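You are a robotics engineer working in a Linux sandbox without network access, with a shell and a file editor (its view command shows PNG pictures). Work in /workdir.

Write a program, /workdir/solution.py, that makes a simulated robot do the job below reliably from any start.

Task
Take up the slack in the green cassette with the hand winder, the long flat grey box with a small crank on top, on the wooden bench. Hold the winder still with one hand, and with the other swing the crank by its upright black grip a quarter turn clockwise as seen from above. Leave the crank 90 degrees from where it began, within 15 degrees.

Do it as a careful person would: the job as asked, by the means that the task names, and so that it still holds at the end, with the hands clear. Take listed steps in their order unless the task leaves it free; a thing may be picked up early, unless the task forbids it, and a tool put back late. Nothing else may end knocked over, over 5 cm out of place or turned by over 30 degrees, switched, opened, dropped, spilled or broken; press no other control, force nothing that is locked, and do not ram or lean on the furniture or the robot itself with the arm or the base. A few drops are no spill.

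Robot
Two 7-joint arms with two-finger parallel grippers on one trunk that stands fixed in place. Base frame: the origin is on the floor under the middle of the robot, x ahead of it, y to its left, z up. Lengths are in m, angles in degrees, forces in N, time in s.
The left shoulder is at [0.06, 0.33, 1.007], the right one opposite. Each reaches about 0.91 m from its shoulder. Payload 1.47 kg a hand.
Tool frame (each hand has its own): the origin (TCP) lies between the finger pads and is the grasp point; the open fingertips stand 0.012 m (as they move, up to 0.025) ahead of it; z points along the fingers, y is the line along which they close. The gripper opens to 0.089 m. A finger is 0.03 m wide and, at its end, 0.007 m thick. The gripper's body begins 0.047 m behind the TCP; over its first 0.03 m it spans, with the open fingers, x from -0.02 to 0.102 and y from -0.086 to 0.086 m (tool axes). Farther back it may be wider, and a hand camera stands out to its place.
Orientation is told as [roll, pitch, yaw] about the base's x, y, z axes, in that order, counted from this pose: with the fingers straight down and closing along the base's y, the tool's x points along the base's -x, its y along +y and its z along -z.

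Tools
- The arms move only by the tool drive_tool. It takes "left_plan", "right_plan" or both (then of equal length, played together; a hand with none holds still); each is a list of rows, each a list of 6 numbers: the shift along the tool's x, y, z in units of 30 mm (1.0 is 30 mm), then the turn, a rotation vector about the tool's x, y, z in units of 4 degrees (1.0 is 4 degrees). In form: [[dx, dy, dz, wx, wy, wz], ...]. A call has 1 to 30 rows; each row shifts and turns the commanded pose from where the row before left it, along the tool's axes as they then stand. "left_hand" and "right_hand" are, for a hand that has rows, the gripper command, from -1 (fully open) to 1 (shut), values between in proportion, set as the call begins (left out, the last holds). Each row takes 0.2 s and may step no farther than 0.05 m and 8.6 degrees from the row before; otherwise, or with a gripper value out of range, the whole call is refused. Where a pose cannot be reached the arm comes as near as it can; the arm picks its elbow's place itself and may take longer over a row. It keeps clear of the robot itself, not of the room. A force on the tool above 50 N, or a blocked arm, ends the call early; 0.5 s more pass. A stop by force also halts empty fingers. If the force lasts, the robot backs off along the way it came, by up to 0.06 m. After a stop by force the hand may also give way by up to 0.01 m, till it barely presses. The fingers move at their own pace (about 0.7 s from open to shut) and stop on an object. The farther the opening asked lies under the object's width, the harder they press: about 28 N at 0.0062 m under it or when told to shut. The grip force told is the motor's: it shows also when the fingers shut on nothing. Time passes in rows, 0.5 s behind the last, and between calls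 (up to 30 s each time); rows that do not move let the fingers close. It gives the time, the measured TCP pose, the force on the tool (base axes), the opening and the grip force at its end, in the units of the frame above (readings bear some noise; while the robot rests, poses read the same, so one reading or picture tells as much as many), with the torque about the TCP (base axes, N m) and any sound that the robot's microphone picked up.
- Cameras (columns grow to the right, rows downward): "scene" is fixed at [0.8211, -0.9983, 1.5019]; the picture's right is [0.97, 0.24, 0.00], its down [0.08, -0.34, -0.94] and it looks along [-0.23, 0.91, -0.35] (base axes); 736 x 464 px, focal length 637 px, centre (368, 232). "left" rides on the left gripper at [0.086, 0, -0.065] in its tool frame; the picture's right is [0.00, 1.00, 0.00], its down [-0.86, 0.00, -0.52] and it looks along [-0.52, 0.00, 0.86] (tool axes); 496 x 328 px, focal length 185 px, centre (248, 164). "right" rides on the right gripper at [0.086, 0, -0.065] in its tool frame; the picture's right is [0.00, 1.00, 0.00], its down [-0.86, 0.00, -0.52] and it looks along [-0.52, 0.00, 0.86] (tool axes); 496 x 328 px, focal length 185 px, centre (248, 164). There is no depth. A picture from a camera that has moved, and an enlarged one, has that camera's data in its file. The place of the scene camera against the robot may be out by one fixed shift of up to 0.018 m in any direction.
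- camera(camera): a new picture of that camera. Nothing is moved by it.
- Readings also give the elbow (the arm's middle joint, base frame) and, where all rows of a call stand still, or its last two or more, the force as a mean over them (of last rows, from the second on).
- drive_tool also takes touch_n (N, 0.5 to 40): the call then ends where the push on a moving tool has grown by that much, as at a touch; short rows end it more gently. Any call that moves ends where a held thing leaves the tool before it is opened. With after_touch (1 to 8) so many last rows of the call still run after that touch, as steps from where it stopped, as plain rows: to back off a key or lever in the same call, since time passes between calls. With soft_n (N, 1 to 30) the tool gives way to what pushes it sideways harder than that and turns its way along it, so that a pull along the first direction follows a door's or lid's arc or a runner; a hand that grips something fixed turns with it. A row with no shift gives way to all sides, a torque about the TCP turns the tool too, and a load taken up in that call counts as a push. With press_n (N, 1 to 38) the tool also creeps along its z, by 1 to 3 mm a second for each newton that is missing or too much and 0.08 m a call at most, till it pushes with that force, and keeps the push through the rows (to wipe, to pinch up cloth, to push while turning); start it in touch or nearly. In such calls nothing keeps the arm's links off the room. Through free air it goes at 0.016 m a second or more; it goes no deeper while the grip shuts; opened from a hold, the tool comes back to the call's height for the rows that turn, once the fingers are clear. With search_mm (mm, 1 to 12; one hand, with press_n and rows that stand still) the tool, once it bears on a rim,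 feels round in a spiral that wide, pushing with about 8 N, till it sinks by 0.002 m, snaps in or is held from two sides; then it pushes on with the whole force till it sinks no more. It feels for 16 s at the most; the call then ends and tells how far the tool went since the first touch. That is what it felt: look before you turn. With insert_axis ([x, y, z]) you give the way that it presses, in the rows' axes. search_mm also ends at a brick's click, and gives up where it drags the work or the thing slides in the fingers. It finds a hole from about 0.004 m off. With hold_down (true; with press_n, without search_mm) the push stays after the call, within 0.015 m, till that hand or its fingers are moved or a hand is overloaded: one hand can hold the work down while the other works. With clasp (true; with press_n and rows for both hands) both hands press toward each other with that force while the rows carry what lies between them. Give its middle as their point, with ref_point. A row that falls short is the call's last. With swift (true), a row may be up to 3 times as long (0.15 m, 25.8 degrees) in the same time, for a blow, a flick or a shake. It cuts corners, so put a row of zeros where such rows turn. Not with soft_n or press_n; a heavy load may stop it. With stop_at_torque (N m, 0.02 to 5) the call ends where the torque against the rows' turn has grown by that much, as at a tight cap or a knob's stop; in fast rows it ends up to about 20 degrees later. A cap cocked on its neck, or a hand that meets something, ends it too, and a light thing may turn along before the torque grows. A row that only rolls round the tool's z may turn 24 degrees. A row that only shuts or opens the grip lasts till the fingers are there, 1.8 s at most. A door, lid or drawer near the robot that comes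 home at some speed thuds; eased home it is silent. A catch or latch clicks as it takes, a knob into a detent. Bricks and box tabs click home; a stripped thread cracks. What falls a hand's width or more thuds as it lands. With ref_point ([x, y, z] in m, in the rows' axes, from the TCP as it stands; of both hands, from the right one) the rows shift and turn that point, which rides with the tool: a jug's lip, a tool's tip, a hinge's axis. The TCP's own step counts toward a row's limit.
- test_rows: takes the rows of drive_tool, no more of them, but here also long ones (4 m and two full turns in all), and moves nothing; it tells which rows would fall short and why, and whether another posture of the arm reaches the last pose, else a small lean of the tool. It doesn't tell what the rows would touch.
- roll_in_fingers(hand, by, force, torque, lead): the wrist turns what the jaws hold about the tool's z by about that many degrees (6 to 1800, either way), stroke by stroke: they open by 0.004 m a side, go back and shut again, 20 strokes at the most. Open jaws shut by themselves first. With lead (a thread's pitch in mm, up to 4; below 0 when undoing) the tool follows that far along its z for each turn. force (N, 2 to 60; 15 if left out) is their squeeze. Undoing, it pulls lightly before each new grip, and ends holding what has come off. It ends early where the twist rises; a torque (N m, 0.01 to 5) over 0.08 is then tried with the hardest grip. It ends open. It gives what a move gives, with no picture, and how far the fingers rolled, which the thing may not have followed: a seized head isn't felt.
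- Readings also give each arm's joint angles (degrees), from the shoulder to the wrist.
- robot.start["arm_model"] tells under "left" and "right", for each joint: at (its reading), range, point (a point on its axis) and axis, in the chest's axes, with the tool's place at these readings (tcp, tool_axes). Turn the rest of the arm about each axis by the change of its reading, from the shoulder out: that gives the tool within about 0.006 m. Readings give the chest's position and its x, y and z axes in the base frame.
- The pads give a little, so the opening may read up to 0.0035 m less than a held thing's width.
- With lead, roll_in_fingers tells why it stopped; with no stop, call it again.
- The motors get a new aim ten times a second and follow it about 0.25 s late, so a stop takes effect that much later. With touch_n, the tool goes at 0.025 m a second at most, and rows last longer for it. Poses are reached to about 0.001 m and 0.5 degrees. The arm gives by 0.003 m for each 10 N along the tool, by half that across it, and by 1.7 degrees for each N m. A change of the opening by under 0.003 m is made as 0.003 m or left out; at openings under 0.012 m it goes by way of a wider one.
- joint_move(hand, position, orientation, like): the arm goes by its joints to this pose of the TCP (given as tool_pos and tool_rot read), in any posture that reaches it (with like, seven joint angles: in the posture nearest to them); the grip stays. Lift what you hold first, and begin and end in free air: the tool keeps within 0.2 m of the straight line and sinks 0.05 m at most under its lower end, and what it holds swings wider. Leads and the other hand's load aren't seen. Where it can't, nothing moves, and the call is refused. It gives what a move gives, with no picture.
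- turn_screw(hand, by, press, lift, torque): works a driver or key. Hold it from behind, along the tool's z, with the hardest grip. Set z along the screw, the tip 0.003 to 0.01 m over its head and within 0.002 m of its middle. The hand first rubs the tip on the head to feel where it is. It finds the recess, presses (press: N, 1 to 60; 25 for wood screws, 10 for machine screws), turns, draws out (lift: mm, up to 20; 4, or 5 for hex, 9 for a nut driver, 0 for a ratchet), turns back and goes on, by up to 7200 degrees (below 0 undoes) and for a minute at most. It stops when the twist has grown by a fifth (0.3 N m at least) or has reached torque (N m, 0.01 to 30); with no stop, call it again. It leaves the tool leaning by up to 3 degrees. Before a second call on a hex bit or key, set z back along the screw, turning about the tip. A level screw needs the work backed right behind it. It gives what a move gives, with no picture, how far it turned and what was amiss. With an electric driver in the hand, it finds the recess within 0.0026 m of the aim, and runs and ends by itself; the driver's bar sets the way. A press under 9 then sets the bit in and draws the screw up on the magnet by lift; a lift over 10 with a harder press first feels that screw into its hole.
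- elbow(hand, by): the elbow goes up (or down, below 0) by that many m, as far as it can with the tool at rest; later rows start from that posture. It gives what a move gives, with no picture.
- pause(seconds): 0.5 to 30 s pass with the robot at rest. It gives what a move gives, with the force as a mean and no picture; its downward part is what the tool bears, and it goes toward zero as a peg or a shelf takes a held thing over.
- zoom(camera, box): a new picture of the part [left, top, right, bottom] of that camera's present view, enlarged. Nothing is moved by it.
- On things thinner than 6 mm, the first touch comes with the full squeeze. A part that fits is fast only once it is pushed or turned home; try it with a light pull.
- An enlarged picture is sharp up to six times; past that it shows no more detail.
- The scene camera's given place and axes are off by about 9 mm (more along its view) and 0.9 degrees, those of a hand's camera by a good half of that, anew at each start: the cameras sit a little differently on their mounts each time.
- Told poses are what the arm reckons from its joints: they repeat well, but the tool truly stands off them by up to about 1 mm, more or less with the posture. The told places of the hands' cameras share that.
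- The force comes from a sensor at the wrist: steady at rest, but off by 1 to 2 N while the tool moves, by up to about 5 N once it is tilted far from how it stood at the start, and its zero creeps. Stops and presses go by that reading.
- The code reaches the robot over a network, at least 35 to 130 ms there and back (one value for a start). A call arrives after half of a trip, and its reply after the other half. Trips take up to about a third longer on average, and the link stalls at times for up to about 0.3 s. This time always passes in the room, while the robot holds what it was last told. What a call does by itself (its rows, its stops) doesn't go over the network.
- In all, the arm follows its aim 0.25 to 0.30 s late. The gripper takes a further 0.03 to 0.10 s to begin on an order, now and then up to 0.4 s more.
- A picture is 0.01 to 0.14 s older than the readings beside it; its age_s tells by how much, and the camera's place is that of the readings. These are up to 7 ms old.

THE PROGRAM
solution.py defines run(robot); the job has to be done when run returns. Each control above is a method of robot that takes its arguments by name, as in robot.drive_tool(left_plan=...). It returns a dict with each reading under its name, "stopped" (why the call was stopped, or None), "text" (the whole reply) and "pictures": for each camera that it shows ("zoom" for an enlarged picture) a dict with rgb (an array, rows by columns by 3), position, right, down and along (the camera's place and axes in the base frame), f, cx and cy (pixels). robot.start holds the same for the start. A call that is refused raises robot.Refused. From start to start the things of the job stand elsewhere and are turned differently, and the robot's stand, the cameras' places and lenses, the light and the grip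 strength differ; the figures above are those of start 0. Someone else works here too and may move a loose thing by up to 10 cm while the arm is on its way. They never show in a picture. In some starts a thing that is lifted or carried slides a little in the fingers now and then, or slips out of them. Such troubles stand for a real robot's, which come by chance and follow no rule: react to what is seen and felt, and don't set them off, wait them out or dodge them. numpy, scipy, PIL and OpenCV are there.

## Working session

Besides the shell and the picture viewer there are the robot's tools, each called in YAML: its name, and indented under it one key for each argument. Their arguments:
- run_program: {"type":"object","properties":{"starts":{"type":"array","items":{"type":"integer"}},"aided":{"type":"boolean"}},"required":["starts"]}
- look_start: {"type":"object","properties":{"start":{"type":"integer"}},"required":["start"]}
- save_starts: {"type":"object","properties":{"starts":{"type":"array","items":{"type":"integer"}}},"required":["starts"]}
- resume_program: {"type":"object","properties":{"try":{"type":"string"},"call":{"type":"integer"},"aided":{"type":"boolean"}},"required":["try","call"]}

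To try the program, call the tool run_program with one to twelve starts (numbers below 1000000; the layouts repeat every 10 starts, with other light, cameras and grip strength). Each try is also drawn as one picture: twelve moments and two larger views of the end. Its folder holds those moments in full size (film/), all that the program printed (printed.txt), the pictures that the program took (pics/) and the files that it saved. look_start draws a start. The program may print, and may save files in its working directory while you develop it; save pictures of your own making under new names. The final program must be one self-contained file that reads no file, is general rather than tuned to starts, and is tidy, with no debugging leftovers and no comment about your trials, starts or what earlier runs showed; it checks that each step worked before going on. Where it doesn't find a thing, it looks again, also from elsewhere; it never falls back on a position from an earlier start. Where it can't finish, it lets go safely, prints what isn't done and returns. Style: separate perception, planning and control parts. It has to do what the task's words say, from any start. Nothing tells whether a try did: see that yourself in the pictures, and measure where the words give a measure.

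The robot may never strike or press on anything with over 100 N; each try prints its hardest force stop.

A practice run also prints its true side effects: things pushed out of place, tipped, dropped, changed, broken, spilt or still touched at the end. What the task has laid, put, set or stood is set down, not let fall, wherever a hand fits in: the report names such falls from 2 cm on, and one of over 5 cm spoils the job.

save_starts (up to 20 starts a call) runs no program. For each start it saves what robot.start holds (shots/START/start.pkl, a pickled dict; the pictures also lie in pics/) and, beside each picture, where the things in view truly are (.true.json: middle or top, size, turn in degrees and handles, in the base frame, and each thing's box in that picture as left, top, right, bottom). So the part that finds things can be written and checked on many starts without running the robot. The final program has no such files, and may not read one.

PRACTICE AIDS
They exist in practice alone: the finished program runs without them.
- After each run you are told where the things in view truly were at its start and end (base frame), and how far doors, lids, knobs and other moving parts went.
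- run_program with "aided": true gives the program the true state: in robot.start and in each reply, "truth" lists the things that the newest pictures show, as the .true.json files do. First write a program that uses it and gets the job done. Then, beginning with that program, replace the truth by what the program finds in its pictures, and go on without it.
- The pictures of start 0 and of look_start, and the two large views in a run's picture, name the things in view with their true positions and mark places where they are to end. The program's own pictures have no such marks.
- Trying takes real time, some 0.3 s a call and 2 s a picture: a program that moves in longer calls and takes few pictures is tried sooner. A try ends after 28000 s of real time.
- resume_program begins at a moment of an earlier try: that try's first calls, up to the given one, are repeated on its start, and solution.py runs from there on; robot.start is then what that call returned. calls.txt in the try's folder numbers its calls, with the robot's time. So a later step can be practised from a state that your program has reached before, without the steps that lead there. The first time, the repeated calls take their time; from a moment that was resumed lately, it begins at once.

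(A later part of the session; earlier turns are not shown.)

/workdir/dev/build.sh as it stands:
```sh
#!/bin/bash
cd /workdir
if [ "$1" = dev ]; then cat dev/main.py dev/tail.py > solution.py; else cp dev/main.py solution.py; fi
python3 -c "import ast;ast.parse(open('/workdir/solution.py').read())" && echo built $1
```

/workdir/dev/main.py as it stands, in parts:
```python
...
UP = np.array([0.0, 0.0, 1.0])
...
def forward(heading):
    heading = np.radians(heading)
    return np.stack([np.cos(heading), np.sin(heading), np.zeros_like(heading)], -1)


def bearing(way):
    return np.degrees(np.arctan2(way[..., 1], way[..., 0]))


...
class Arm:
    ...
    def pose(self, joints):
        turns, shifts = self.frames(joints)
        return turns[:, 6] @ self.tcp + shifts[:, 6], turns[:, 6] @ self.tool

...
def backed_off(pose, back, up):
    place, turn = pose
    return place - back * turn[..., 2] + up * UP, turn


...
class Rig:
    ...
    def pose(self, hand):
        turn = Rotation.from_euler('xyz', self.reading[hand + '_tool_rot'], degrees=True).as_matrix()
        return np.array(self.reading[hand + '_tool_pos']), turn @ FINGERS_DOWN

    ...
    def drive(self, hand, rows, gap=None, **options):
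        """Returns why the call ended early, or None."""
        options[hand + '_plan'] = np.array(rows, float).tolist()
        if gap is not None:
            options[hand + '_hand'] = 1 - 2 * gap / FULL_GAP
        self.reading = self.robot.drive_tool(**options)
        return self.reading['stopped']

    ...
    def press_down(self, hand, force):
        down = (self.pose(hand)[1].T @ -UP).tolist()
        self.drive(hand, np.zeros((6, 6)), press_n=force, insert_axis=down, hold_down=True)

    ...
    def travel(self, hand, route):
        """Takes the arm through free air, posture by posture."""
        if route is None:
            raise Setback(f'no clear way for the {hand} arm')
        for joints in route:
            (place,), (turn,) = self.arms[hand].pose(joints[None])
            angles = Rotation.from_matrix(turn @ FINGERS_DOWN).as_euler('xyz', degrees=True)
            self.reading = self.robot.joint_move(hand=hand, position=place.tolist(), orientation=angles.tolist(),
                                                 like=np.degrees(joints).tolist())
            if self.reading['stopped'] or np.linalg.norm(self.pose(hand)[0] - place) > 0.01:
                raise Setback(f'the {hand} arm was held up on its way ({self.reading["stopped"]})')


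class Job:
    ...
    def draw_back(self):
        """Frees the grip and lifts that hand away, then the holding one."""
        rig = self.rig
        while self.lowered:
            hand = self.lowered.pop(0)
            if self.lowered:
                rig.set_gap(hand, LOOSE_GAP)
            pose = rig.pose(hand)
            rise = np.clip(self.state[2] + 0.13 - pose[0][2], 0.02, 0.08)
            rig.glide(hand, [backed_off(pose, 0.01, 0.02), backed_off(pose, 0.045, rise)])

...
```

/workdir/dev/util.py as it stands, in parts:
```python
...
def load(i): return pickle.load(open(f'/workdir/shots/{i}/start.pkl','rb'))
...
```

run_program:
  starts: [9,2]
  aided: true

```text
start 9: the program crashed; ended at 37 s after 16 calls; force stops 0; side effects: winder is still touched; picture: runs/015_start9/film.png
truly, at the start (base frame, m): hand winder middle [0.787, 0.171, 0.87], turned -75.0 degrees; winder crank middle [0.814, 0.073, 0.908], turned to -0.0 degrees (shut 0.0, open 360.0)
truly, at the end (base frame, m): hand winder middle [0.789, 0.171, 0.87], turned -75.0 degrees; winder crank middle [0.815, 0.073, 0.908], turned to -0.0 degrees (shut 0.0, open 360.0); old mix cassette middle [0.775, 0.219, 0.891], turned -75.0 degrees; deck record button middle [1.0, 0.24, 0.923], slid to -0.0 (shut 0.0, open 0.003); deck play button middle [1.0, 0.202, 0.923], slid to -0.0 (shut 0.0, open 0.003); deck rewind button middle [1.0, 0.164, 0.923], slid to -0.0 (shut 0.0, open 0.003); deck forward button middle [1.0, 0.126, 0.923], slid to -0.0 (shut 0.0, open 0.003); deck stop button middle [1.0, 0.088, 0.923], slid to -0.0 (shut 0.0, open 0.003); master cassette middle [0.73, -0.13, 0.856], turned -88.0 degrees; cassette deck middle [1.07, 0.13,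 0.893], turned -90.0 degrees; deck power switch middle [1.035, 0.042, 0.926], slid to 0.0 (shut 0.0, open 0.014); deck lid middle [1.105, 0.175, 0.94], turned to -0.0 degrees (shut 0.0, open 100.0); duplicator power switch middle [1.022, -0.123, 0.931], slid to 0.0 (shut 0.0, open 0.014); deck level knob middle [1.078, 0.035, 0.929], turned to 135.0 degrees (shut 0.0, open 270.0); cassette master lid middle [1.119, -0.16, 0.945], turned to -0.0 degrees (shut 0.0, open 100.0); deck mains cord middle [1.225, 0.113, 0.876]
truly, parts that move: winder crank turns from 0 (shut) to 360 (open) degrees: -0 at the start, -0 to -0 on the way, -0 at the end; deck forward button slides from 0 (shut) to 3 (open) mm: -0 at the start, -0 to -0 on the way, -0 at the end; deck stop button slides from 0 (shut) to 3 (open) mm: -0 at the start, -0 to -0 on the way, -0 at the end; deck rewind button slides from 0 (shut) to 3 (open) mm: -0 at the start, -0 to -0 on the way, -0 at the end; deck play button slides from 0 (shut) to 3 (open) mm: -0 at the start, -0 to -0 on the way, -0 at the end; deck record button slides from 0 (shut) to 3 (open) mm: -0 at the start, -0 to -0 on the way, -0 at the end; tape bench first drawer slides from 0 (shut) to 360 (open) mm: 0 at the start, 0 to 0 on the way, 0 at the end; deck level knob turns from 0 (shut) to 270 (open) degrees: 135 at the start, 135 to 135 on the way, 135 at the end
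Traceback (most recent call last):
  File "solution.py", line 1034, in run
    _run(spy)
    ~~~~^^^^^
  File "solution.py", line 955, in run
    job.attempt(None if attempt else robot.start['pictures'])
    ~~~~~~~~~~~^^^^^^^^^^^^^^^^^^^^^^^^^^^^^^^^^^^^^^^^^^^^^^
  File "solution.py", line 943, in attempt
    self.hold_winder(plan)
    ~~~~~~~~~~~~~~~~^^^^^^
  File "solution.py", line 880, in hold_winder
    rig.press_down(hand, HOLD_FORCE)
    ~~~~~~~~~~~~~~^^^^^^^^^^^^^^^^^^
  File "solution.py", line 749, in press_down
    self.drive(hand, np.zeros((6, 6)), press_n=force, insert_axis=down, hold_down=True)
    ~~~~~~~~~~^^^^^^^^^^^^^^^^^^^^^^^^^^^^^^^^^^^^^^^^^^^^^^^^^^^^^^^^^^^^^^^^^^^^^^^^^
  File "solution.py", line 718, in drive
    self.reading = self.robot.drive_tool(**options)
                   ~~~~~~~~~~~~~~~~~~~~~^^^^^^^^^^^
  File "solution.py", line 997, in call
    opts = {k: (np.round(v, 2).tolist() if not isinstance(v, str) else v) for k, v in kw.items() if not k.endswith('_plan') and k not in ('position', 'orientation', 'like', 'hand')}
                ~~~~~~~~^^^^^^
numpy._core._exceptions._UFuncOutputCastingError: Cannot cast ufunc 'multiply' output from dtype('float64') to dtype('bool') with casting rule 'same_kind'

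start 2: the program crashed; ended at 39 s after 16 calls; force stops 0; side effects: winder is still touched; picture: runs/015_start2/film.png
truly, at the start (base frame, m): hand winder middle [0.717, 0.089, 0.87], turned -97.0 degrees; winder crank middle [0.705, -0.012, 0.908], turned to 0.0 degrees (shut 0.0, open 360.0)
truly, at the end (base frame, m): hand winder middle [0.719, 0.089, 0.87], turned -97.0 degrees; winder crank middle [0.706, -0.013, 0.908], turned to -0.0 degrees (shut 0.0, open 360.0); old mix cassette middle [0.725, 0.138, 0.891], turned -97.0 degrees; master cassette middle [0.73, -0.13, 0.856], turned -88.0 degrees; deck forward button middle [1.0, 0.126, 0.923], slid to -0.0 (shut 0.0, open 0.003); deck rewind button middle [1.0, 0.164, 0.923], slid to -0.0 (shut 0.0, open 0.003); deck stop button middle [1.0, 0.088, 0.923], slid to -0.0 (shut 0.0, open 0.003); deck play button middle [1.0, 0.202, 0.923], slid to -0.0 (shut 0.0, open 0.003); tape bench first drawer middle [0.826, -0.025, 0.728], slid to 0.0 (shut 0.0, open 0.36); deck record button middle [1.0, 0.24, 0.923], slid to -0.0 (shut 0.0, open 0.003); blank cassette middle [0.74, -0.26, 0.856], turned -88.0 degrees; deck power switch middle [1.035, 0.042, 0.926], slid to 0.0 (shut 0.0, open 0.014); cassette deck middle [1.07, 0.13, 0.893], turned -90.0 degrees; deck level knob middle [1.078, 0.035, 0.929], turned to 135.0 degrees (shut 0.0, open 270.0); deck lid middle [1.105, 0.175, 0.94], turned to -0.0 degrees (shut 0.0, open 100.0); duplicator power switch middle [1.022, -0.123, 0.931], slid to 0.0 (shut 0.0, open 0.014)
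truly, parts that move: winder crank turns from 0 (shut) to 360 (open) degrees: 0 at the start, 0 to 0 on the way, -0 at the end; deck stop button slides from 0 (shut) to 3 (open) mm: -0 at the start, -0 to -0 on the way, -0 at the end; deck forward button slides from 0 (shut) to 3 (open) mm: -0 at the start, -0 to -0 on the way, -0 at the end; deck rewind button slides from 0 (shut) to 3 (open) mm: -0 at the start, -0 to -0 on the way, -0 at the end; deck play button slides from 0 (shut) to 3 (open) mm: -0 at the start, -0 to -0 on the way, -0 at the end; deck power switch slides from 0 (shut) to 14 (open) mm: 0 at the start, 0 to 0 on the way, 0 at the end; deck record button slides from 0 (shut) to 3 (open) mm: -0 at the start, -0 to -0 on the way, -0 at the end; tape bench first drawer slides from 0 (shut) to 360 (open) mm: 0 at the start, 0 to 0 on the way, 0 at the end
Traceback (most recent call last):
  File "solution.py", line 1034, in run
    _run(spy)
    ~~~~^^^^^
  File "solution.py", line 955, in run
    job.attempt(None if attempt else robot.start['pictures'])
    ~~~~~~~~~~~^^^^^^^^^^^^^^^^^^^^^^^^^^^^^^^^^^^^^^^^^^^^^^
  File "solution.py", line 943, in attempt
    self.hold_winder(plan)
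    ~~~~~~~~~~~~~~~~^^^^^^
  File "solution.py", line 880, in hold_winder
    rig.press_down(hand, HOLD_FORCE)
    ~~~~~~~~~~~~~~^^^^^^^^^^^^^^^^^^
  File "solution.py", line 749, in press_down
    self.drive(hand, np.zeros((6, 6)), press_n=force, insert_axis=down, hold_down=True)
    ~~~~~~~~~~^^^^^^^^^^^^^^^^^^^^^^^^^^^^^^^^^^^^^^^^^^^^^^^^^^^^^^^^^^^^^^^^^^^^^^^^^
  File "solution.py", line 718, in drive
    self.reading = self.robot.drive_tool(**options)
                   ~~~~~~~~~~~~~~~~~~~~~^^^^^^^^^^^
  File "solution.py", line 997, in call
    opts = {k: (np.round(v, 2).tolist() if not isinstance(v, str) else v) for k, v in kw.items() if not k.endswith('_plan') and k not in ('position', 'orientation', 'like', 'hand')}
                ~~~~~~~~^^^^^^
numpy._core._exceptions._UFuncOutputCastingError: Cannot cast ufunc 'multiply' output from dtype('float64') to dtype('bool') with casting rule 'same_kind'
```

```bash
cd /workdir && sed -i 's/if not isinstance(v, str) else v) for k, v in kw.items() if not k.endswith/if not isinstance(v, (str, bool)) else v) for k, v in kw.items() if not k.endswith/' dev/tail.py && dev/build.sh dev
```

```text
built dev
```

run_program:
  starts: [9]
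  aided: true

```text
start 9: the program ran to its end; ended at 87 s after 44 calls; force stops 0; side effects: none; picture: runs/016_start9/film.png
truly, at the start (base frame, m): hand winder middle [0.787, 0.171, 0.87], turned -75.0 degrees; winder crank middle [0.814, 0.073, 0.908], turned to -0.0 degrees (shut 0.0, open 360.0)
truly, at the end (base frame, m): hand winder middle [0.786, 0.17, 0.87], turned -73.0 degrees; winder crank middle [0.788, 0.087, 0.908], turned to 88.9 degrees (shut 0.0, open 360.0); old mix cassette middle [0.772, 0.218, 0.891], turned -73.0 degrees; deck record button middle [1.0, 0.24, 0.923], slid to -0.0 (shut 0.0, open 0.003); deck play button middle [1.0, 0.202, 0.923], slid to -0.0 (shut 0.0, open 0.003); deck rewind button middle [1.0, 0.164, 0.923], slid to -0.0 (shut 0.0, open 0.003); deck forward button middle [1.0, 0.126, 0.923], slid to -0.0 (shut 0.0, open 0.003); deck stop button middle [1.0, 0.088, 0.923], slid to -0.0 (shut 0.0, open 0.003); master cassette middle [0.73, -0.13, 0.856], turned -88.0 degrees; deck power switch middle [1.035, 0.042, 0.926], slid to 0.0 (shut 0.0, open 0.014); cassette deck middle [1.07, 0.13, 0.893], turned -90.0 degrees; deck lid middle [1.105, 0.175, 0.94], turned to -0.0 degrees (shut 0.0, open 100.0); tape bench first drawer middle [0.826, -0.025, 0.728], slid to 0.0 (shut 0.0, open 0.36); deck level knob middle [1.078, 0.035, 0.929], turned to 135.0 degrees (shut 0.0, open 270.0); duplicator power switch middle [1.022, -0.123, 0.931], slid to 0.0 (shut 0.0, open 0.014); blank cassette middle [0.74, -0.26, 0.856], turned -88.0 degrees
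truly, parts that move: winder crank turns from 0 (shut) to 360 (open) degrees: -0 at the start, -0.2 to 88.9 on the way, 88.9 at the end; deck forward button slides from 0 (shut) to 3 (open) mm: -0 at the start, -0 to -0 on the way, -0 at the end; deck stop button slides from 0 (shut) to 3 (open) mm: -0 at the start, -0 to -0 on the way, -0 at the end; deck rewind button slides from 0 (shut) to 3 (open) mm: -0 at the start, -0 to -0 on the way, -0 at the end; deck play button slides from 0 (shut) to 3 (open) mm: -0 at the start, -0 to -0 on the way, -0 at the end; deck record button slides from 0 (shut) to 3 (open) mm: -0 at the start, -0 to -0 on the way, -0 at the end; tape bench first drawer slides from 0 (shut) to 360 (open) mm: 0 at the start, 0 to 0 on the way, 0 at the end; deck level knob turns from 0 (shut) to 270 (open) degrees: 135 at the start, 135 to 135 on the way, 135 at the end
Done: the crank stands 89 degrees clockwise of where it began.
```

```bash
cd /workdir && cut -c1-230 runs/016_start9/log.txt | sed 's/drive_tool/D/;s/joint_move/J/' | head -70
```

```text
1 t7.0 J right 0 {} pos [0.558, 0.0353, 1.1533] gap 0.0888 FL [0.0, -0.2, 0.0] FR [-1.7, 0.3, 1.0]  
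2 t9.3 J right 0 {} pos [0.7087, 0.1232, 1.0798] gap 0.0888 FL [0.1, -0.2, 0.0] FR [-3.4, 0.3, 2.1]  
3 camera right
    state [0.7862, 0.1736, 0.8873, 285.7397, -0.8679] turned 0.0 | true [0.787, 0.171, 0.87] yaw -75.0 tilt 0 crank -0.0
4 t15.6 D right 4 {'right_hand': 0.21} pos [0.7086, 0.1229, 1.0802] gap 0.0348 FL [0.2, 0.0, 0.1] FR [-3.2, 0.3, 1.8]  
5 t16.8 J right 0 {} pos [0.7482, 0.0789, 1.0303] gap 0.0348 FL [-0.1, 0.0, 0.1] FR [-3.5, 0.1, 1.4]  
6 t18.0 J right 0 {} pos [0.7833, 0.0255, 1.04] gap 0.0348 FL [0.1, 0.1, 0.1] FR [-4.1, 0.2, 1.4]  
7 t21.2 J left 0 {} pos [0.2823, 0.0291, 1.2274] gap 0.0888 FL [-0.1, 0.2, 0.1] FR [-4.0, 0.2, 1.7]  
8 t23.0 J left 0 {} pos [0.459, 0.0621, 1.1163] gap 0.0888 FL [-0.6, -0.1, 0.3] FR [-4.1, 0.3, 1.3]  
9 t25.6 J left 0 {} pos [0.665, 0.2133, 1.0972] gap 0.0888 FL [0.1, 0.2, 0.6] FR [-3.8, 0.2, 1.5]  
10 t27.1 J left 0 {} pos [0.8022, 0.2338, 1.0143] gap 0.0888 FL [0.6, 0.9, 0.4] FR [-4.0, 0.3, 1.8]  
    plan 1.56 left [-0.05, 0.042, -293.06, 25.0] [-256.   48.] bench [0.65  0.301 0.852 0.488]
11 camera left
    state [0.7876, 0.1712, 0.8837, 284.8976, -0.8678] turned 0.0 | true [0.787, 0.171, 0.87] yaw -75.0 tilt 0 crank -0.0
12 t31.7 D left 10 {'touch_n': 6, 'left_hand': 1.0} pos [0.817, 0.2307, 0.9433] gap 0.0 FL [0.0, 0.8, 0.6] FR [-4.0, 0.4, 1.9]  
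13 camera left
    state [0.7873, 0.1708, 0.8838, 284.9751, -0.8676] turned 0.0 | true [0.787, 0.171, 0.87] yaw -75.0 tilt 0 crank -0.0
14 t34.9 D left 3 {'touch_n': 6, 'left_hand': 1.0} pos [0.818, 0.231, 0.9272] gap 0.0 FL [0.1, 0.8, 0.2] FR [-3.9, 0.3, 1.7]  
15 t36.9 D left 10 {'touch_n': 3} pos [0.8172, 0.2301, 0.9186] gap 0.0 FL [-0.1, 0.7, 1.2] FR [-3.9, 0.4, 1.7] stopped in row 7 (left hand): the force on the tool changed by as much as was asked; the commanded pose now li
16 t38.8 D left 6 {'press_n': 24.0, 'insert_axis': [-0.42, -0.0, 0.91], 'hold_down': True} pos [0.8188, 0.2299, 0.9187] gap 0.0 FL [-6.6, 1.6, 22.3] FR [-3.9, 0.5, 1.8]  
17 camera left
    state [0.7895, 0.171, 0.8844, 284.9385, -0.8677] turned 0.0 | true [0.789, 0.171, 0.87] yaw -75.0 tilt 0 crank -0.0
18 camera right
    state [0.7873, 0.1718, 0.8874, 285.714, 1.7055] turned 0.0 | true [0.789, 0.171, 0.87] yaw -75.0 tilt 0 crank -0.0
19 t45.0 D right 9 {'touch_n': 6} pos [0.792, 0.0309, 0.9693] gap 0.0348 FL [-7.2, 1.8, 23.5] FR [-4.1, 0.4, 1.9]  
20 camera right
    state [0.7872, 0.1712, 0.8871, 285.596, 1.215] turned 0.0 | true [0.789, 0.171, 0.87] yaw -75.0 tilt 0 crank -0.0
21 t48.3 D right 6 {'touch_n': 6} pos [0.814, 0.0544, 0.9387] gap 0.0348 FL [-7.2, 1.7, 23.2] FR [-3.9, 0.0, 2.2]  
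22 camera right
    state [0.7872, 0.171, 0.886, 285.8019, 0.3224] turned 0.0 | true [0.789, 0.171, 0.87] yaw -75.0 tilt 0 crank -0.0
23 t50.2 D right 1 {'touch_n': 6} pos [0.8162, 0.0537, 0.9391] gap 0.0348 FL [-6.7, 1.7, 23.2] FR [-4.1, 0.5, 2.0]  
24 t52.3 D right 4 {'right_hand': 0.7} pos [0.8164, 0.0531, 0.9395] gap 0.0159 FL [-6.5, 1.5, 23.2] FR [-5.0, -2.0, 2.2]  
25 t55.0 D right 10 {'touch_n': 30} pos [0.7955, 0.0556, 0.9396] gap 0.0159 FL [-6.1, 1.5, 23.1] FR [-0.7, 0.4, 2.8]  
26 t56.6 D right 4 {'right_hand': 0.21} pos [0.7942, 0.0556, 0.9392] gap 0.0351 FL [-5.8, 1.4, 22.8] FR [-3.8, 0.6, 2.7]  
27 camera right
    state [0.7887, 0.171, 0.8856, 285.9548, 31.3714] turned 31.0 | true [0.789, 0.171, 0.87] yaw -75.0 tilt 0 crank 30.3
28 t59.8 D right 7 {'touch_n': 6} pos [0.7973, 0.0539, 0.9382] gap 0.0351 FL [-5.5, 1.6, 22.9] FR [-3.9, 0.3, 1.8]  
29 camera right
    state [0.788, 0.1715, 0.8863, 285.9168, 30.9031] turned 30.6 | true [0.789, 0.171, 0.87] yaw -75.0 tilt 0 crank 30.3
30 t61.7 D right 1 {'touch_n': 6} pos [0.7962, 0.0544, 0.939] gap 0.0351 FL [-5.7, 1.7, 23.2] FR [-3.8, 0.3, 2.0]  
31 t63.5 D right 4 {'right_hand': 0.7} pos [0.7964, 0.0545, 0.9379] gap 0.0159 FL [-5.5, 1.7, 23.1] FR [-5.1, -0.1, 1.7]  
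32 t66.2 D right 10 {'touch_n': 30} pos [0.7794, 0.0665, 0.9383] gap 0.0159 FL [-4.9, 1.5, 22.9] FR [-0.4, 0.9, 2.5]  
33 t67.8 D right 4 {'right_hand': 0.21} pos [0.7782, 0.067, 0.9391] gap 0.0348 FL [-4.8, 1.6, 22.9] FR [-3.6, 0.5, 2.6]  
34 camera right
    state [0.7893, 0.1708, 0.8864, 286.0765, 63.7475] turned 63.4 | true [0.79, 0.171, 0.87] yaw -75.0 tilt 0 crank 62.2
35 t70.6 D right 6 {'touch_n': 6} pos [0.7798, 0.065, 0.9397] gap 0.0348 FL [-4.3, 1.7, 22.8] FR [-4.0, 0.4, 2.5]  
36 camera right
    state [0.7887, 0.1712, 0.8863, 286.0435, 63.1143] turned 62.8 | true [0.79, 0.171, 0.87] yaw -75.0 tilt 0 crank 62.2
37 t73.5 D right 4 {'right_hand': 0.7} pos [0.7799, 0.0647, 0.9384] gap 0.0159 FL [-4.6, 1.5, 22.8] FR [-1.7, 1.3, 1.8]  
38 t76.0 D right 9 {'touch_n': 30} pos [0.7702, 0.0815, 0.9386] gap 0.0159 FL [-4.7, 1.4, 23.0] FR [0.2, 2.0, 2.5]  
39 t78.0 D right 4 {'right_hand': 0.21} pos [0.7704, 0.0813, 0.9388] gap 0.0348 FL [-4.4, 1.5, 22.7] FR [-4.0, 0.8, 2.6]  
40 camera right
    state [0.7896, 0.171, 0.8867, 285.9243, 89.874] turned 89.6 | true [0.79, 0.171, 0.87] yaw -75.0 tilt 0 crank 88.9
41 t80.8 D right 4 {'right_hand': 0.21} pos [0.7704, 0.0813, 0.9388] gap 0.0348 FL [-4.4, 1.5, 22.8] FR [-4.0, 0.4, 2.5]  
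42 t83.2 D right 8 {} pos [0.738, 0.0715, 1.0476] gap 0.0348 FL [-4.7, 1.4, 23.0] FR [-4.0, 0.6, 2.8]  
43 t86.4 D left 9 {} pos [0.7994, 0.233, 1.0151] gap 0.0 FL [0.3, 0.4, 0.6] FR [-3.8, 0.5, 2.6]  
44 camera right
    state [0.786, 0.172, 0.8881, 287.0108, 89.1667] turned 88.8 | true [0.786, 0.17, 0.87] yaw -73.0 tilt 0 crank 88.9
```

```bash
cd /workdir && python3 - <<'EOF'
s=open('dev/main.py').read()
s=s.replace('''        down = (self.pose(hand)[1].T @ -UP).tolist()
        self.drive(hand, np.zeros((6, 6)), press_n=force, insert_axis=down, hold_down=True)''','''        """Keeps a push that leans a little back, against the way in which a leaning hand gives under load."""
        turn = self.pose(hand)[1]
        way = -UP - 0.25 * forward(bearing(turn[:, 2]))
        self.drive(hand, np.zeros((6, 6)), press_n=force, hold_down=True,
                   insert_axis=(turn.T @ way / np.linalg.norm(way)).tolist())''')
s=s.replace("[backed_off(pose, 0.01, 0.02), backed_off(pose, 0.045, rise)]","[backed_off(pose, 0, 0.02), backed_off(pose, 0.045, rise)]")
open('dev/main.py','w').write(s)
EOF
dev/build.sh dev
cat > dev/sum.py <<'EOF'
import sys,glob,re
for d in sorted(glob.glob('/workdir/runs/%s_start*'%sys.argv[1]),key=lambda d:int(d.split('start')[1])):
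    L=open(d+'/log.txt').read().splitlines()
    print(d.split('/')[-1],[l.strip()[:90] for l in L if l.strip().startswith('plan')])
    for l in L:
        if 'press_n' in l or 'REFUSED' in l or ('stopped' in l and "'touch_n': 3}" not in l) or l.rstrip().endswith("']"): print('    ',re.sub(r"\{.*?\}","",l)[:200])
    tr=[l.split('| true')[1].strip() for l in L if '| true' in l]
    seq=[t for k,t in enumerate(tr) if k==0 or t!=tr[k-1]]
    print('    ',' > '.join(re.sub(r'[\[\],]| 0.87\b|yaw |tilt |crank ','',t) for t in seq))
EOF
```

```text
built dev
```

run_program:
  starts: [10,11,12,13,14,15,16,17,18]
  aided: true

```text
start 10: the program ran to its end; ended at 94 s after 47 calls; force stops 0; side effects: none; picture: runs/017_start10/film.png
truly, at the start (base frame, m): hand winder middle [0.753, 0.121, 0.87], turned -170.0 degrees; winder crank middle [0.653, 0.103, 0.908], turned to 0.0 degrees (shut 0.0, open 360.0)
truly, at the end (base frame, m): hand winder middle [0.751, 0.125, 0.87], turned -168.0 degrees; winder crank middle [0.668, 0.129, 0.908], turned to 89.1 degrees (shut 0.0, open 360.0); old mix cassette middle [0.8, 0.135, 0.891], turned -168.0 degrees; deck play button middle [1.0, 0.202, 0.923], slid to -0.0 (shut 0.0, open 0.003); deck record button middle [1.0, 0.24, 0.923], slid to -0.0 (shut 0.0, open 0.003); deck rewind button middle [1.0, 0.164, 0.923], slid to -0.0 (shut 0.0, open 0.003); deck forward button middle [1.0, 0.126, 0.923], slid to -0.0 (shut 0.0, open 0.003); deck stop button middle [1.0, 0.088, 0.923], slid to -0.0 (shut 0.0, open 0.003); master cassette middle [0.73, -0.13, 0.856], turned -88.0 degrees; deck power switch middle [1.035, 0.042, 0.926], slid to 0.0 (shut 0.0, open 0.014); cassette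 deck middle [1.07, 0.13, 0.893], turned -90.0 degrees; deck lid middle [1.105, 0.175, 0.94], turned to -0.0 degrees (shut 0.0, open 100.0); tape bench first drawer middle [0.826, -0.025, 0.728], slid to 0.0 (shut 0.0, open 0.36); deck level knob middle [1.078, 0.035, 0.929], turned to 135.0 degrees (shut 0.0, open 270.0); blank cassette middle [0.74, -0.26, 0.856], turned -88.0 degrees
truly, parts that move: winder crank turns from 0 (shut) to 360 (open) degrees: 0 at the start, -0.1 to 89.1 on the way, 89.1 at the end; deck stop button slides from 0 (shut) to 3 (open) mm: -0 at the start, -0 to -0 on the way, -0 at the end; deck forward button slides from 0 (shut) to 3 (open) mm: -0 at the start, -0 to -0 on the way, -0 at the end; deck rewind button slides from 0 (shut) to 3 (open) mm: -0 at the start, -0 to -0 on the way, -0 at the end; deck play button slides from 0 (shut) to 3 (open) mm: -0 at the start, -0 to -0 on the way, -0 at the end; deck record button slides from 0 (shut) to 3 (open) mm: -0 at the start, -0 to -0 on the way, -0 at the end; tape bench first drawer slides from 0 (shut) to 360 (open) mm: 0 at the start, 0 to 0 on the way, 0 at the end; deck level knob turns from 0 (shut) to 270 (open) degrees: 135 at the start, 135 to 135 on the way, 135 at the end
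Done: the crank stands 91 degrees clockwise of where it began.

start 11: the program ran to its end; ended at 82 s after 44 calls; force stops 0; side effects: none; picture: runs/017_start11/film.png
truly, at the start (base frame, m): hand winder middle [0.843, 0.122, 0.87], turned -73.0 degrees; winder crank middle [0.872, 0.024, 0.908], turned to -0.0 degrees (shut 0.0, open 360.0)
truly, at the end (base frame, m): hand winder middle [0.839, 0.126, 0.87], turned -73.0 degrees; winder crank middle [0.841, 0.043, 0.908], turned to 89.7 degrees (shut 0.0, open 360.0); old mix cassette middle [0.824, 0.174, 0.891], turned -73.0 degrees; deck stop button middle [1.0, 0.088, 0.923], slid to -0.0 (shut 0.0, open 0.003); master cassette middle [0.73, -0.13, 0.856], turned -88.0 degrees; deck forward button middle [1.0, 0.126, 0.923], slid to -0.0 (shut 0.0, open 0.003); deck play button middle [1.0, 0.202, 0.923], slid to -0.0 (shut 0.0, open 0.003); deck rewind button middle [1.0, 0.164, 0.923], slid to -0.0 (shut 0.0, open 0.003); deck power switch middle [1.035, 0.042, 0.926], slid to 0.0 (shut 0.0, open 0.014); deck record button middle [1.0, 0.24, 0.923], slid to -0.0 (shut 0.0, open 0.003); duplicator power switch middle [1.022, -0.123, 0.931], slid to 0.0 (shut 0.0, open 0.014); deck level knob middle [1.078, 0.035, 0.929], turned to 135.0 degrees (shut 0.0, open 270.0); cassette deck middle [1.07, 0.13, 0.893], turned -90.0 degrees; blank cassette middle [0.74, -0.26, 0.856], turned -88.0 degrees; deck lid middle [1.105, 0.175, 0.94], turned to -0.0 degrees (shut 0.0, open 100.0); cassette master lid middle [1.119, -0.16, 0.945], turned to -0.0 degrees (shut 0.0, open 100.0)
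truly, parts that move: winder crank turns from 0 (shut) to 360 (open) degrees: -0 at the start, -0 to 89.7 on the way, 89.7 at the end; deck stop button slides from 0 (shut) to 3 (open) mm: -0 at the start, -0 to -0 on the way, -0 at the end; deck forward button slides from 0 (shut) to 3 (open) mm: -0 at the start, -0 to -0 on the way, -0 at the end; deck rewind button slides from 0 (shut) to 3 (open) mm: -0 at the start, -0 to -0 on the way, -0 at the end; deck play button slides from 0 (shut) to 3 (open) mm: -0 at the start, -0 to -0 on the way, -0 at the end; deck power switch slides from 0 (shut) to 14 (open) mm: 0 at the start, 0 to 0 on the way, 0 at the end; deck record button slides from 0 (shut) to 3 (open) mm: -0 at the start, -0 to -0 on the way, -0 at the end; tape bench first drawer slides from 0 (shut) to 360 (open) mm: 0 at the start, 0 to 0 on the way, 0 at the end
Done: the crank stands 90 degrees clockwise of where it began.

start 12: the program ran to its end; ended at 85 s after 45 calls; force stops 0; side effects: none; picture: runs/017_start12/film.png
truly, at the start (base frame, m): hand winder middle [0.717, 0.089, 0.87], turned -97.0 degrees; winder crank middle [0.705, -0.012, 0.908], turned to 0.0 degrees (shut 0.0, open 360.0)
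truly, at the end (base frame, m): hand winder middle [0.713, 0.089, 0.87], turned -95.0 degrees; winder crank middle [0.683, 0.011, 0.908], turned to 88.5 degrees (shut 0.0, open 360.0); old mix cassette middle [0.718, 0.139, 0.891], turned -95.0 degrees; master cassette middle [0.73, -0.13, 0.856], turned -88.0 degrees; deck play button middle [1.0, 0.202, 0.923], slid to -0.0 (shut 0.0, open 0.003); deck record button middle [1.0, 0.24, 0.923], slid to -0.0 (shut 0.0, open 0.003); blank cassette middle [0.74, -0.26, 0.856], turned -88.0 degrees; tape bench first drawer middle [0.826, -0.025, 0.728], slid to 0.0 (shut 0.0, open 0.36); cassette deck middle [1.07, 0.13, 0.893], turned -90.0 degrees; duplicator power switch middle [1.022, -0.123, 0.931], slid to 0.0 (shut 0.0, open 0.014)
truly, parts that move: winder crank turns from 0 (shut) to 360 (open) degrees: 0 at the start, -0.4 to 88.5 on the way, 88.5 at the end; deck play button slides from 0 (shut) to 3 (open) mm: -0 at the start, -0 to -0 on the way, -0 at the end; tape bench first drawer slides from 0 (shut) to 360 (open) mm: 0 at the start, 0 to 0 on the way, 0 at the end; deck record button slides from 0 (shut) to 3 (open) mm: -0 at the start, -0 to -0 on the way, -0 at the end; deck lid turns from 0 (shut) to 100 (open) degrees: -0 at the start, -0 to -0 on the way, -0 at the end; deck forward button slides from 0 (shut) to 3 (open) mm: -0 at the start, -0 to -0 on the way, -0 at the end; deck stop button slides from 0 (shut) to 3 (open) mm: -0 at the start, -0 to -0 on the way, -0 at the end; deck power switch slides from 0 (shut) to 14 (open) mm: 0 at the start, 0 to 0 on the way, 0 at the end
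Done: the crank stands 90 degrees clockwise of where it began.

start 13: the program ran to its end; ended at 82 s after 46 calls; force stops 0; side effects: none; picture: runs/017_start13/film.png
truly, at the start (base frame, m): hand winder middle [0.782, 0.237, 0.87], turned -97.0 degrees; winder crank middle [0.769, 0.136, 0.908], turned to 0.0 degrees (shut 0.0, open 360.0)
truly, at the end (base frame, m): hand winder middle [0.776, 0.237, 0.87], turned -96.0 degrees; winder crank middle [0.746, 0.16, 0.908], turned to 89.5 degrees (shut 0.0, open 360.0); old mix cassette middle [0.781, 0.287, 0.891], turned -96.0 degrees; deck record button middle [1.0, 0.29, 0.923], slid to -0.0 (shut 0.0, open 0.003); deck play button middle [1.0, 0.252, 0.923], slid to -0.0 (shut 0.0, open 0.003); deck rewind button middle [1.0, 0.214, 0.923], slid to -0.0 (shut 0.0, open 0.003); deck forward button middle [1.0, 0.176, 0.923], slid to -0.0 (shut 0.0, open 0.003); deck stop button middle [1.0, 0.138, 0.923], slid to -0.0 (shut 0.0, open 0.003); master cassette middle [0.73, -0.08, 0.856], turned -88.0 degrees; deck power switch middle [1.035, 0.092, 0.926], slid to 0.0 (shut 0.0, open 0.014); cassette deck middle [1.07, 0.18, 0.893], turned -90.0 degrees; deck lid middle [1.105, 0.225, 0.94], turned to -0.0 degrees (shut 0.0, open 100.0); deck level knob middle [1.078, 0.085, 0.929], turned to 135.0 degrees (shut 0.0, open 270.0); tape bench first drawer middle [0.826, 0.025, 0.728], slid to 0.0 (shut 0.0, open 0.36); blank cassette middle [0.74, -0.21, 0.856], turned -88.0 degrees; duplicator power switch middle [1.022, -0.073, 0.931], slid to 0.0 (shut 0.0, open 0.014)
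truly, parts that move: winder crank turns from 0 (shut) to 360 (open) degrees: 0 at the start, -0.2 to 89.5 on the way, 89.5 at the end; deck forward button slides from 0 (shut) to 3 (open) mm: -0 at the start, -0 to -0 on the way, -0 at the end; deck rewind button slides from 0 (shut) to 3 (open) mm: -0 at the start, -0 to -0 on the way, -0 at the end; deck play button slides from 0 (shut) to 3 (open) mm: -0 at the start, -0 to -0 on the way, -0 at the end; deck record button slides from 0 (shut) to 3 (open) mm: -0 at the start, -0 to -0 on the way, -0 at the end; tape bench first drawer slides from 0 (shut) to 360 (open) mm: 0 at the start, 0 to 0 on the way, 0 at the end; deck lid turns from 0 (shut) to 100 (open) degrees: -0 at the start, -0 to -0 on the way, -0 at the end; deck stop button slides from 0 (shut) to 3 (open) mm: -0 at the start, -0 to -0 on the way, -0 at the end
Done: the crank stands 91 degrees clockwise of where it began.

start 14: the program ran to its end; ended at 76 s after 40 calls; force stops 0; side effects: none; picture: runs/017_start14/film.png
truly, at the start (base frame, m): hand winder middle [0.612, -0.368, 0.87], turned -148.0 degrees; winder crank middle [0.525, -0.422, 0.908], turned to -0.0 degrees (shut 0.0, open 360.0); master cassette middle [0.389, -0.573, 0.856], turned -133.0 degrees; blank cassette middle [0.304, -0.672, 0.856], turned -133.0 degrees; old mix cassette middle [0.654, -0.342, 0.891], turned -148.0 degrees; duplicator power switch middle [0.601, -0.774, 0.931], slid to 0.0 (shut 0.0, open 0.014)
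truly, at the end (base frame, m): hand winder middle [0.611, -0.363, 0.87], turned -147.0 degrees; winder crank middle [0.531, -0.388, 0.908], turned to 87.9 degrees (shut 0.0, open 360.0); old mix cassette middle [0.652, -0.335, 0.891], turned -147.0 degrees; master cassette middle [0.389, -0.573, 0.856], turned -133.0 degrees; deck record button middle [0.842, -0.502, 0.923], slid to -0.0 (shut 0.0, open 0.003); deck play button middle [0.815, -0.529, 0.923], slid to -0.0 (shut 0.0, open 0.003); deck rewind button middle [0.788, -0.555, 0.923], slid to -0.0 (shut 0.0, open 0.003); deck stop button middle [0.734, -0.609, 0.923], slid to -0.0 (shut 0.0, open 0.003); deck forward button middle [0.761, -0.582, 0.923], slid to -0.0 (shut 0.0, open 0.003); tape bench first drawer middle [0.531, -0.566, 0.728], slid to 0.0 (shut 0.0, open 0.36); deck power switch middle [0.726, -0.667, 0.926], slid to 0.0 (shut 0.0, open 0.014); blank cassette middle [0.304, -0.672, 0.856], turned -133.0 degrees; duplicator power switch middle [0.601, -0.774, 0.931], slid to 0.0 (shut 0.0, open 0.014); deck level knob middle [0.752, -0.702, 0.929], turned to 135.0 degrees (shut 0.0, open 270.0); cassette deck middle [0.813, -0.629, 0.893], turned -135.0 degrees; deck lid middle [0.87, -0.622, 0.94], turned to -0.0 degrees (shut 0.0, open 100.0)
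truly, parts that move: winder crank turns from 0 (shut) to 360 (open) degrees: -0 at the start, -0.9 to 87.9 on the way, 87.9 at the end; duplicator power switch slides from 0 (shut) to 14 (open) mm: 0 at the start, 0 to 0 on the way, 0 at the end; deck stop button slides from 0 (shut) to 3 (open) mm: -0 at the start, -0 to -0 on the way, -0 at the end; deck forward button slides from 0 (shut) to 3 (open) mm: -0 at the start, -0 to -0 on the way, -0 at the end; deck power switch slides from 0 (shut) to 14 (open) mm: 0 at the start, 0 to 0 on the way, 0 at the end; deck rewind button slides from 0 (shut) to 3 (open) mm: -0 at the start, -0 to -0 on the way, -0 at the end; deck play button slides from 0 (shut) to 3 (open) mm: -0 at the start, -0 to -0 on the way, -0 at the end; deck level knob turns from 0 (shut) to 270 (open) degrees: 135 at the start, 135 to 135 on the way, 135 at the end
Done: the crank stands 91 degrees clockwise of where it began.

start 15: the program ran to its end; ended at 86 s after 44 calls; force stops 0; side effects: none; picture: runs/017_start15/film.png
truly, at the start (base frame, m): hand winder middle [0.855, -0.016, 0.87], turned -94.0 degrees; winder crank middle [0.847, -0.118, 0.908], turned to 0.0 degrees (shut 0.0, open 360.0)
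truly, at the end (base frame, m): hand winder middle [0.848, -0.011, 0.87], turned -93.0 degrees; winder crank middle [0.822, -0.091, 0.908], turned to 87.3 degrees (shut 0.0, open 360.0); old mix cassette middle [0.851, 0.039, 0.891], turned -93.0 degrees; master cassette middle [0.73, -0.13, 0.856], turned -88.0 degrees; deck stop button middle [1.0, 0.088, 0.923], slid to -0.0 (shut 0.0, open 0.003); deck forward button middle [1.0, 0.126, 0.923], slid to -0.0 (shut 0.0, open 0.003); blank cassette middle [0.74, -0.26, 0.856], turned -88.0 degrees; deck rewind button middle [1.0, 0.164, 0.923], slid to -0.0 (shut 0.0, open 0.003); duplicator power switch middle [1.022, -0.123, 0.931], slid to 0.0 (shut 0.0, open 0.014); deck power switch middle [1.035, 0.042, 0.926], slid to 0.0 (shut 0.0, open 0.014); deck play button middle [1.0, 0.202, 0.923], slid to -0.0 (shut 0.0, open 0.003); deck record button middle [1.0, 0.24, 0.923], slid to -0.0 (shut 0.0, open 0.003); deck level knob middle [1.078, 0.035, 0.929], turned to 135.0 degrees (shut 0.0, open 270.0); cassette deck middle [1.07, 0.13, 0.893], turned -90.0 degrees; cassette master lid middle [1.119, -0.16, 0.945], turned to -0.0 degrees (shut 0.0, open 100.0); duplicator start button middle [1.025, -0.35, 0.928], slid to -0.0 (shut 0.0, open 0.003)
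truly, parts that move: winder crank turns from 0 (shut) to 360 (open) degrees: 0 at the start, -0.1 to 87.3 on the way, 87.3 at the end; deck stop button slides from 0 (shut) to 3 (open) mm: -0 at the start, -0 to -0 on the way, -0 at the end; deck forward button slides from 0 (shut) to 3 (open) mm: -0 at the start, -0 to -0 on the way, -0 at the end; duplicator power switch slides from 0 (shut) to 14 (open) mm: 0 at the start, 0 to 0 on the way, 0 at the end; deck power switch slides from 0 (shut) to 14 (open) mm: 0 at the start, 0 to 0 on the way, 0 at the end; deck rewind button slides from 0 (shut) to 3 (open) mm: -0 at the start, -0 to -0 on the way, -0 at the end; deck play button slides from 0 (shut) to 3 (open) mm: -0 at the start, -0 to -0 on the way, -0 at the end; tape bench first drawer slides from 0 (shut) to 360 (open) mm: 0 at the start, 0 to 0 on the way, 0 at the end
Done: the crank stands 90 degrees clockwise of where it began.

start 16: the program ran to its end; ended at 89 s after 45 calls; force stops 0; side effects: none; picture: runs/017_start16/film.png
truly, at the start (base frame, m): hand winder middle [0.811, -0.058, 0.87], turned -158.0 degrees; winder crank middle [0.716, -0.096, 0.908], turned to -0.0 degrees (shut 0.0, open 360.0); blank cassette middle [0.481, -0.353, 0.856], turned -133.0 degrees; master cassette middle [0.566, -0.254, 0.856], turned -133.0 degrees
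truly, at the end (base frame, m): hand winder middle [0.808, -0.052, 0.87], turned -157.0 degrees; winder crank middle [0.725, -0.064, 0.908], turned to 86.7 degrees (shut 0.0, open 360.0); old mix cassette middle [0.854, -0.032, 0.891], turned -157.0 degrees; master cassette middle [0.566, -0.254, 0.856], turned -133.0 degrees; deck record button middle [1.018, -0.183, 0.923], slid to -0.0 (shut 0.0, open 0.003); deck play button middle [0.991, -0.21, 0.923], slid to -0.0 (shut 0.0, open 0.003); deck rewind button middle [0.965, -0.237, 0.923], slid to -0.0 (shut 0.0, open 0.003); deck stop button middle [0.911, -0.291, 0.923], slid to -0.0 (shut 0.0, open 0.003); deck forward button middle [0.938, -0.264, 0.923], slid to -0.0 (shut 0.0, open 0.003); tape bench first drawer middle [0.708, -0.248, 0.728], slid to 0.0 (shut 0.0, open 0.36); deck power switch middle [0.903, -0.348, 0.926], slid to 0.0 (shut 0.0, open 0.014); cassette deck middle [0.99, -0.311, 0.893], turned -135.0 degrees; deck level knob middle [0.929, -0.384, 0.929], turned to 135.0 degrees (shut 0.0, open 270.0); deck lid middle [1.047, -0.304, 0.94], turned to -0.0 degrees (shut 0.0, open 100.0)
truly, parts that move: winder crank turns from 0 (shut) to 360 (open) degrees: -0 at the start, -0 to 86.8 on the way, 86.7 at the end; deck stop button slides from 0 (shut) to 3 (open) mm: -0 at the start, -0 to -0 on the way, -0 at the end; deck forward button slides from 0 (shut) to 3 (open) mm: -0 at the start, -0 to -0 on the way, -0 at the end; deck rewind button slides from 0 (shut) to 3 (open) mm: -0 at the start, -0 to -0 on the way, -0 at the end; deck play button slides from 0 (shut) to 3 (open) mm: -0 at the start, -0 to -0 on the way, -0 at the end; deck power switch slides from 0 (shut) to 14 (open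) mm: 0 at the start, 0 to 0 on the way, 0 at the end; deck record button slides from 0 (shut) to 3 (open) mm: -0 at the start, -0 to -0 on the way, -0 at the end; deck level knob turns from 0 (shut) to 270 (open) degrees: 135 at the start, 135 to 135 on the way, 135 at the end
Done: the crank stands 90 degrees clockwise of where it began.

start 17: the program ran to its end; ended at 83 s after 45 calls; force stops 0; side effects: none; picture: runs/017_start17/film.png
truly, at the start (base frame, m): hand winder middle [0.697, 0.157, 0.87], turned -85.0 degrees; winder crank middle [0.706, 0.055, 0.908], turned to -0.0 degrees (shut 0.0, open 360.0)
truly, at the end (base frame, m): hand winder middle [0.698, 0.157, 0.87], turned -84.0 degrees; winder crank middle [0.684, 0.075, 0.908], turned to 89.0 degrees (shut 0.0, open 360.0); old mix cassette middle [0.687, 0.206, 0.891], turned -84.0 degrees; master cassette middle [0.68, -0.08, 0.856], turned -88.0 degrees; cassette deck middle [1.02, 0.18, 0.893], turned -90.0 degrees; blank cassette middle [0.69, -0.21, 0.856], turned -88.0 degrees; tape bench first drawer middle [0.776, 0.025, 0.728], slid to 0.0 (shut 0.0, open 0.36); duplicator power switch middle [0.972, -0.073, 0.931], slid to 0.0 (shut 0.0, open 0.014)
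truly, parts that move: winder crank turns from 0 (shut) to 360 (open) degrees: -0 at the start, -1.1 to 89 on the way, 89 at the end; deck stop button slides from 0 (shut) to 3 (open) mm: -0 at the start, -0 to -0 on the way, -0 at the end; deck forward button slides from 0 (shut) to 3 (open) mm: -0 at the start, -0 to -0 on the way, -0 at the end; deck rewind button slides from 0 (shut) to 3 (open) mm: -0 at the start, -0 to -0 on the way, -0 at the end; deck play button slides from 0 (shut) to 3 (open) mm: -0 at the start, -0 to -0 on the way, -0 at the end; tape bench first drawer slides from 0 (shut) to 360 (open) mm: 0 at the start, 0 to 0 on the way, 0 at the end; deck record button slides from 0 (shut) to 3 (open) mm: -0 at the start, -0 to -0 on the way, -0 at the end; deck lid turns from 0 (shut) to 100 (open) degrees: -0 at the start, -0 to -0 on the way, -0 at the end
Done: the crank stands 92 degrees clockwise of where it began.

start 18: the program ran to its end; ended at 82 s after 44 calls; force stops 0; side effects: none; picture: runs/017_start18/film.png
truly, at the start (base frame, m): hand winder middle [0.79, 0.241, 0.87], turned -99.0 degrees; winder crank middle [0.774, 0.14, 0.908], turned to 0.0 degrees (shut 0.0, open 360.0)
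truly, at the end (base frame, m): hand winder middle [0.784, 0.241, 0.87], turned -98.0 degrees; winder crank middle [0.751, 0.165, 0.908], turned to 90.7 degrees (shut 0.0, open 360.0); old mix cassette middle [0.79, 0.291, 0.891], turned -98.0 degrees; deck record button middle [1.0, 0.29, 0.923], slid to -0.0 (shut 0.0, open 0.003); deck play button middle [1.0, 0.252, 0.923], slid to -0.0 (shut 0.0, open 0.003); deck rewind button middle [1.0, 0.214, 0.923], slid to -0.0 (shut 0.0, open 0.003); deck forward button middle [1.0, 0.176, 0.923], slid to -0.0 (shut 0.0, open 0.003); deck stop button middle [1.0, 0.138, 0.923], slid to -0.0 (shut 0.0, open 0.003); master cassette middle [0.73, -0.08, 0.856], turned -88.0 degrees; cassette deck middle [1.07, 0.18, 0.893], turned -90.0 degrees; deck lid middle [1.105, 0.225, 0.94], turned to -0.0 degrees (shut 0.0, open 100.0); deck power switch middle [1.035, 0.092, 0.926], slid to 0.0 (shut 0.0, open 0.014); deck level knob middle [1.078, 0.085, 0.929], turned to 135.0 degrees (shut 0.0, open 270.0); tape bench first drawer middle [0.826, 0.025, 0.728], slid to 0.0 (shut 0.0, open 0.36); blank cassette middle [0.74, -0.21, 0.856], turned -88.0 degrees
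truly, parts that move: winder crank turns from 0 (shut) to 360 (open) degrees: 0 at the start, -0.1 to 90.7 on the way, 90.7 at the end; deck forward button slides from 0 (shut) to 3 (open) mm: -0 at the start, -0 to -0 on the way, -0 at the end; deck rewind button slides from 0 (shut) to 3 (open) mm: -0 at the start, -0 to -0 on the way, -0 at the end; deck stop button slides from 0 (shut) to 3 (open) mm: -0 at the start, -0 to -0 on the way, -0 at the end; deck play button slides from 0 (shut) to 3 (open) mm: -0 at the start, -0 to -0 on the way, -0 at the end; deck record button slides from 0 (shut) to 3 (open) mm: -0 at the start, -0 to -0 on the way, -0 at the end; tape bench first drawer slides from 0 (shut) to 360 (open) mm: 0 at the start, 0 to 0 on the way, 0 at the end; deck level knob turns from 0 (shut) to 270 (open) degrees: 135 at the start, 135 to 135 on the way, 135 at the end
Done: the crank stands 91 degrees clockwise of where it began.
```

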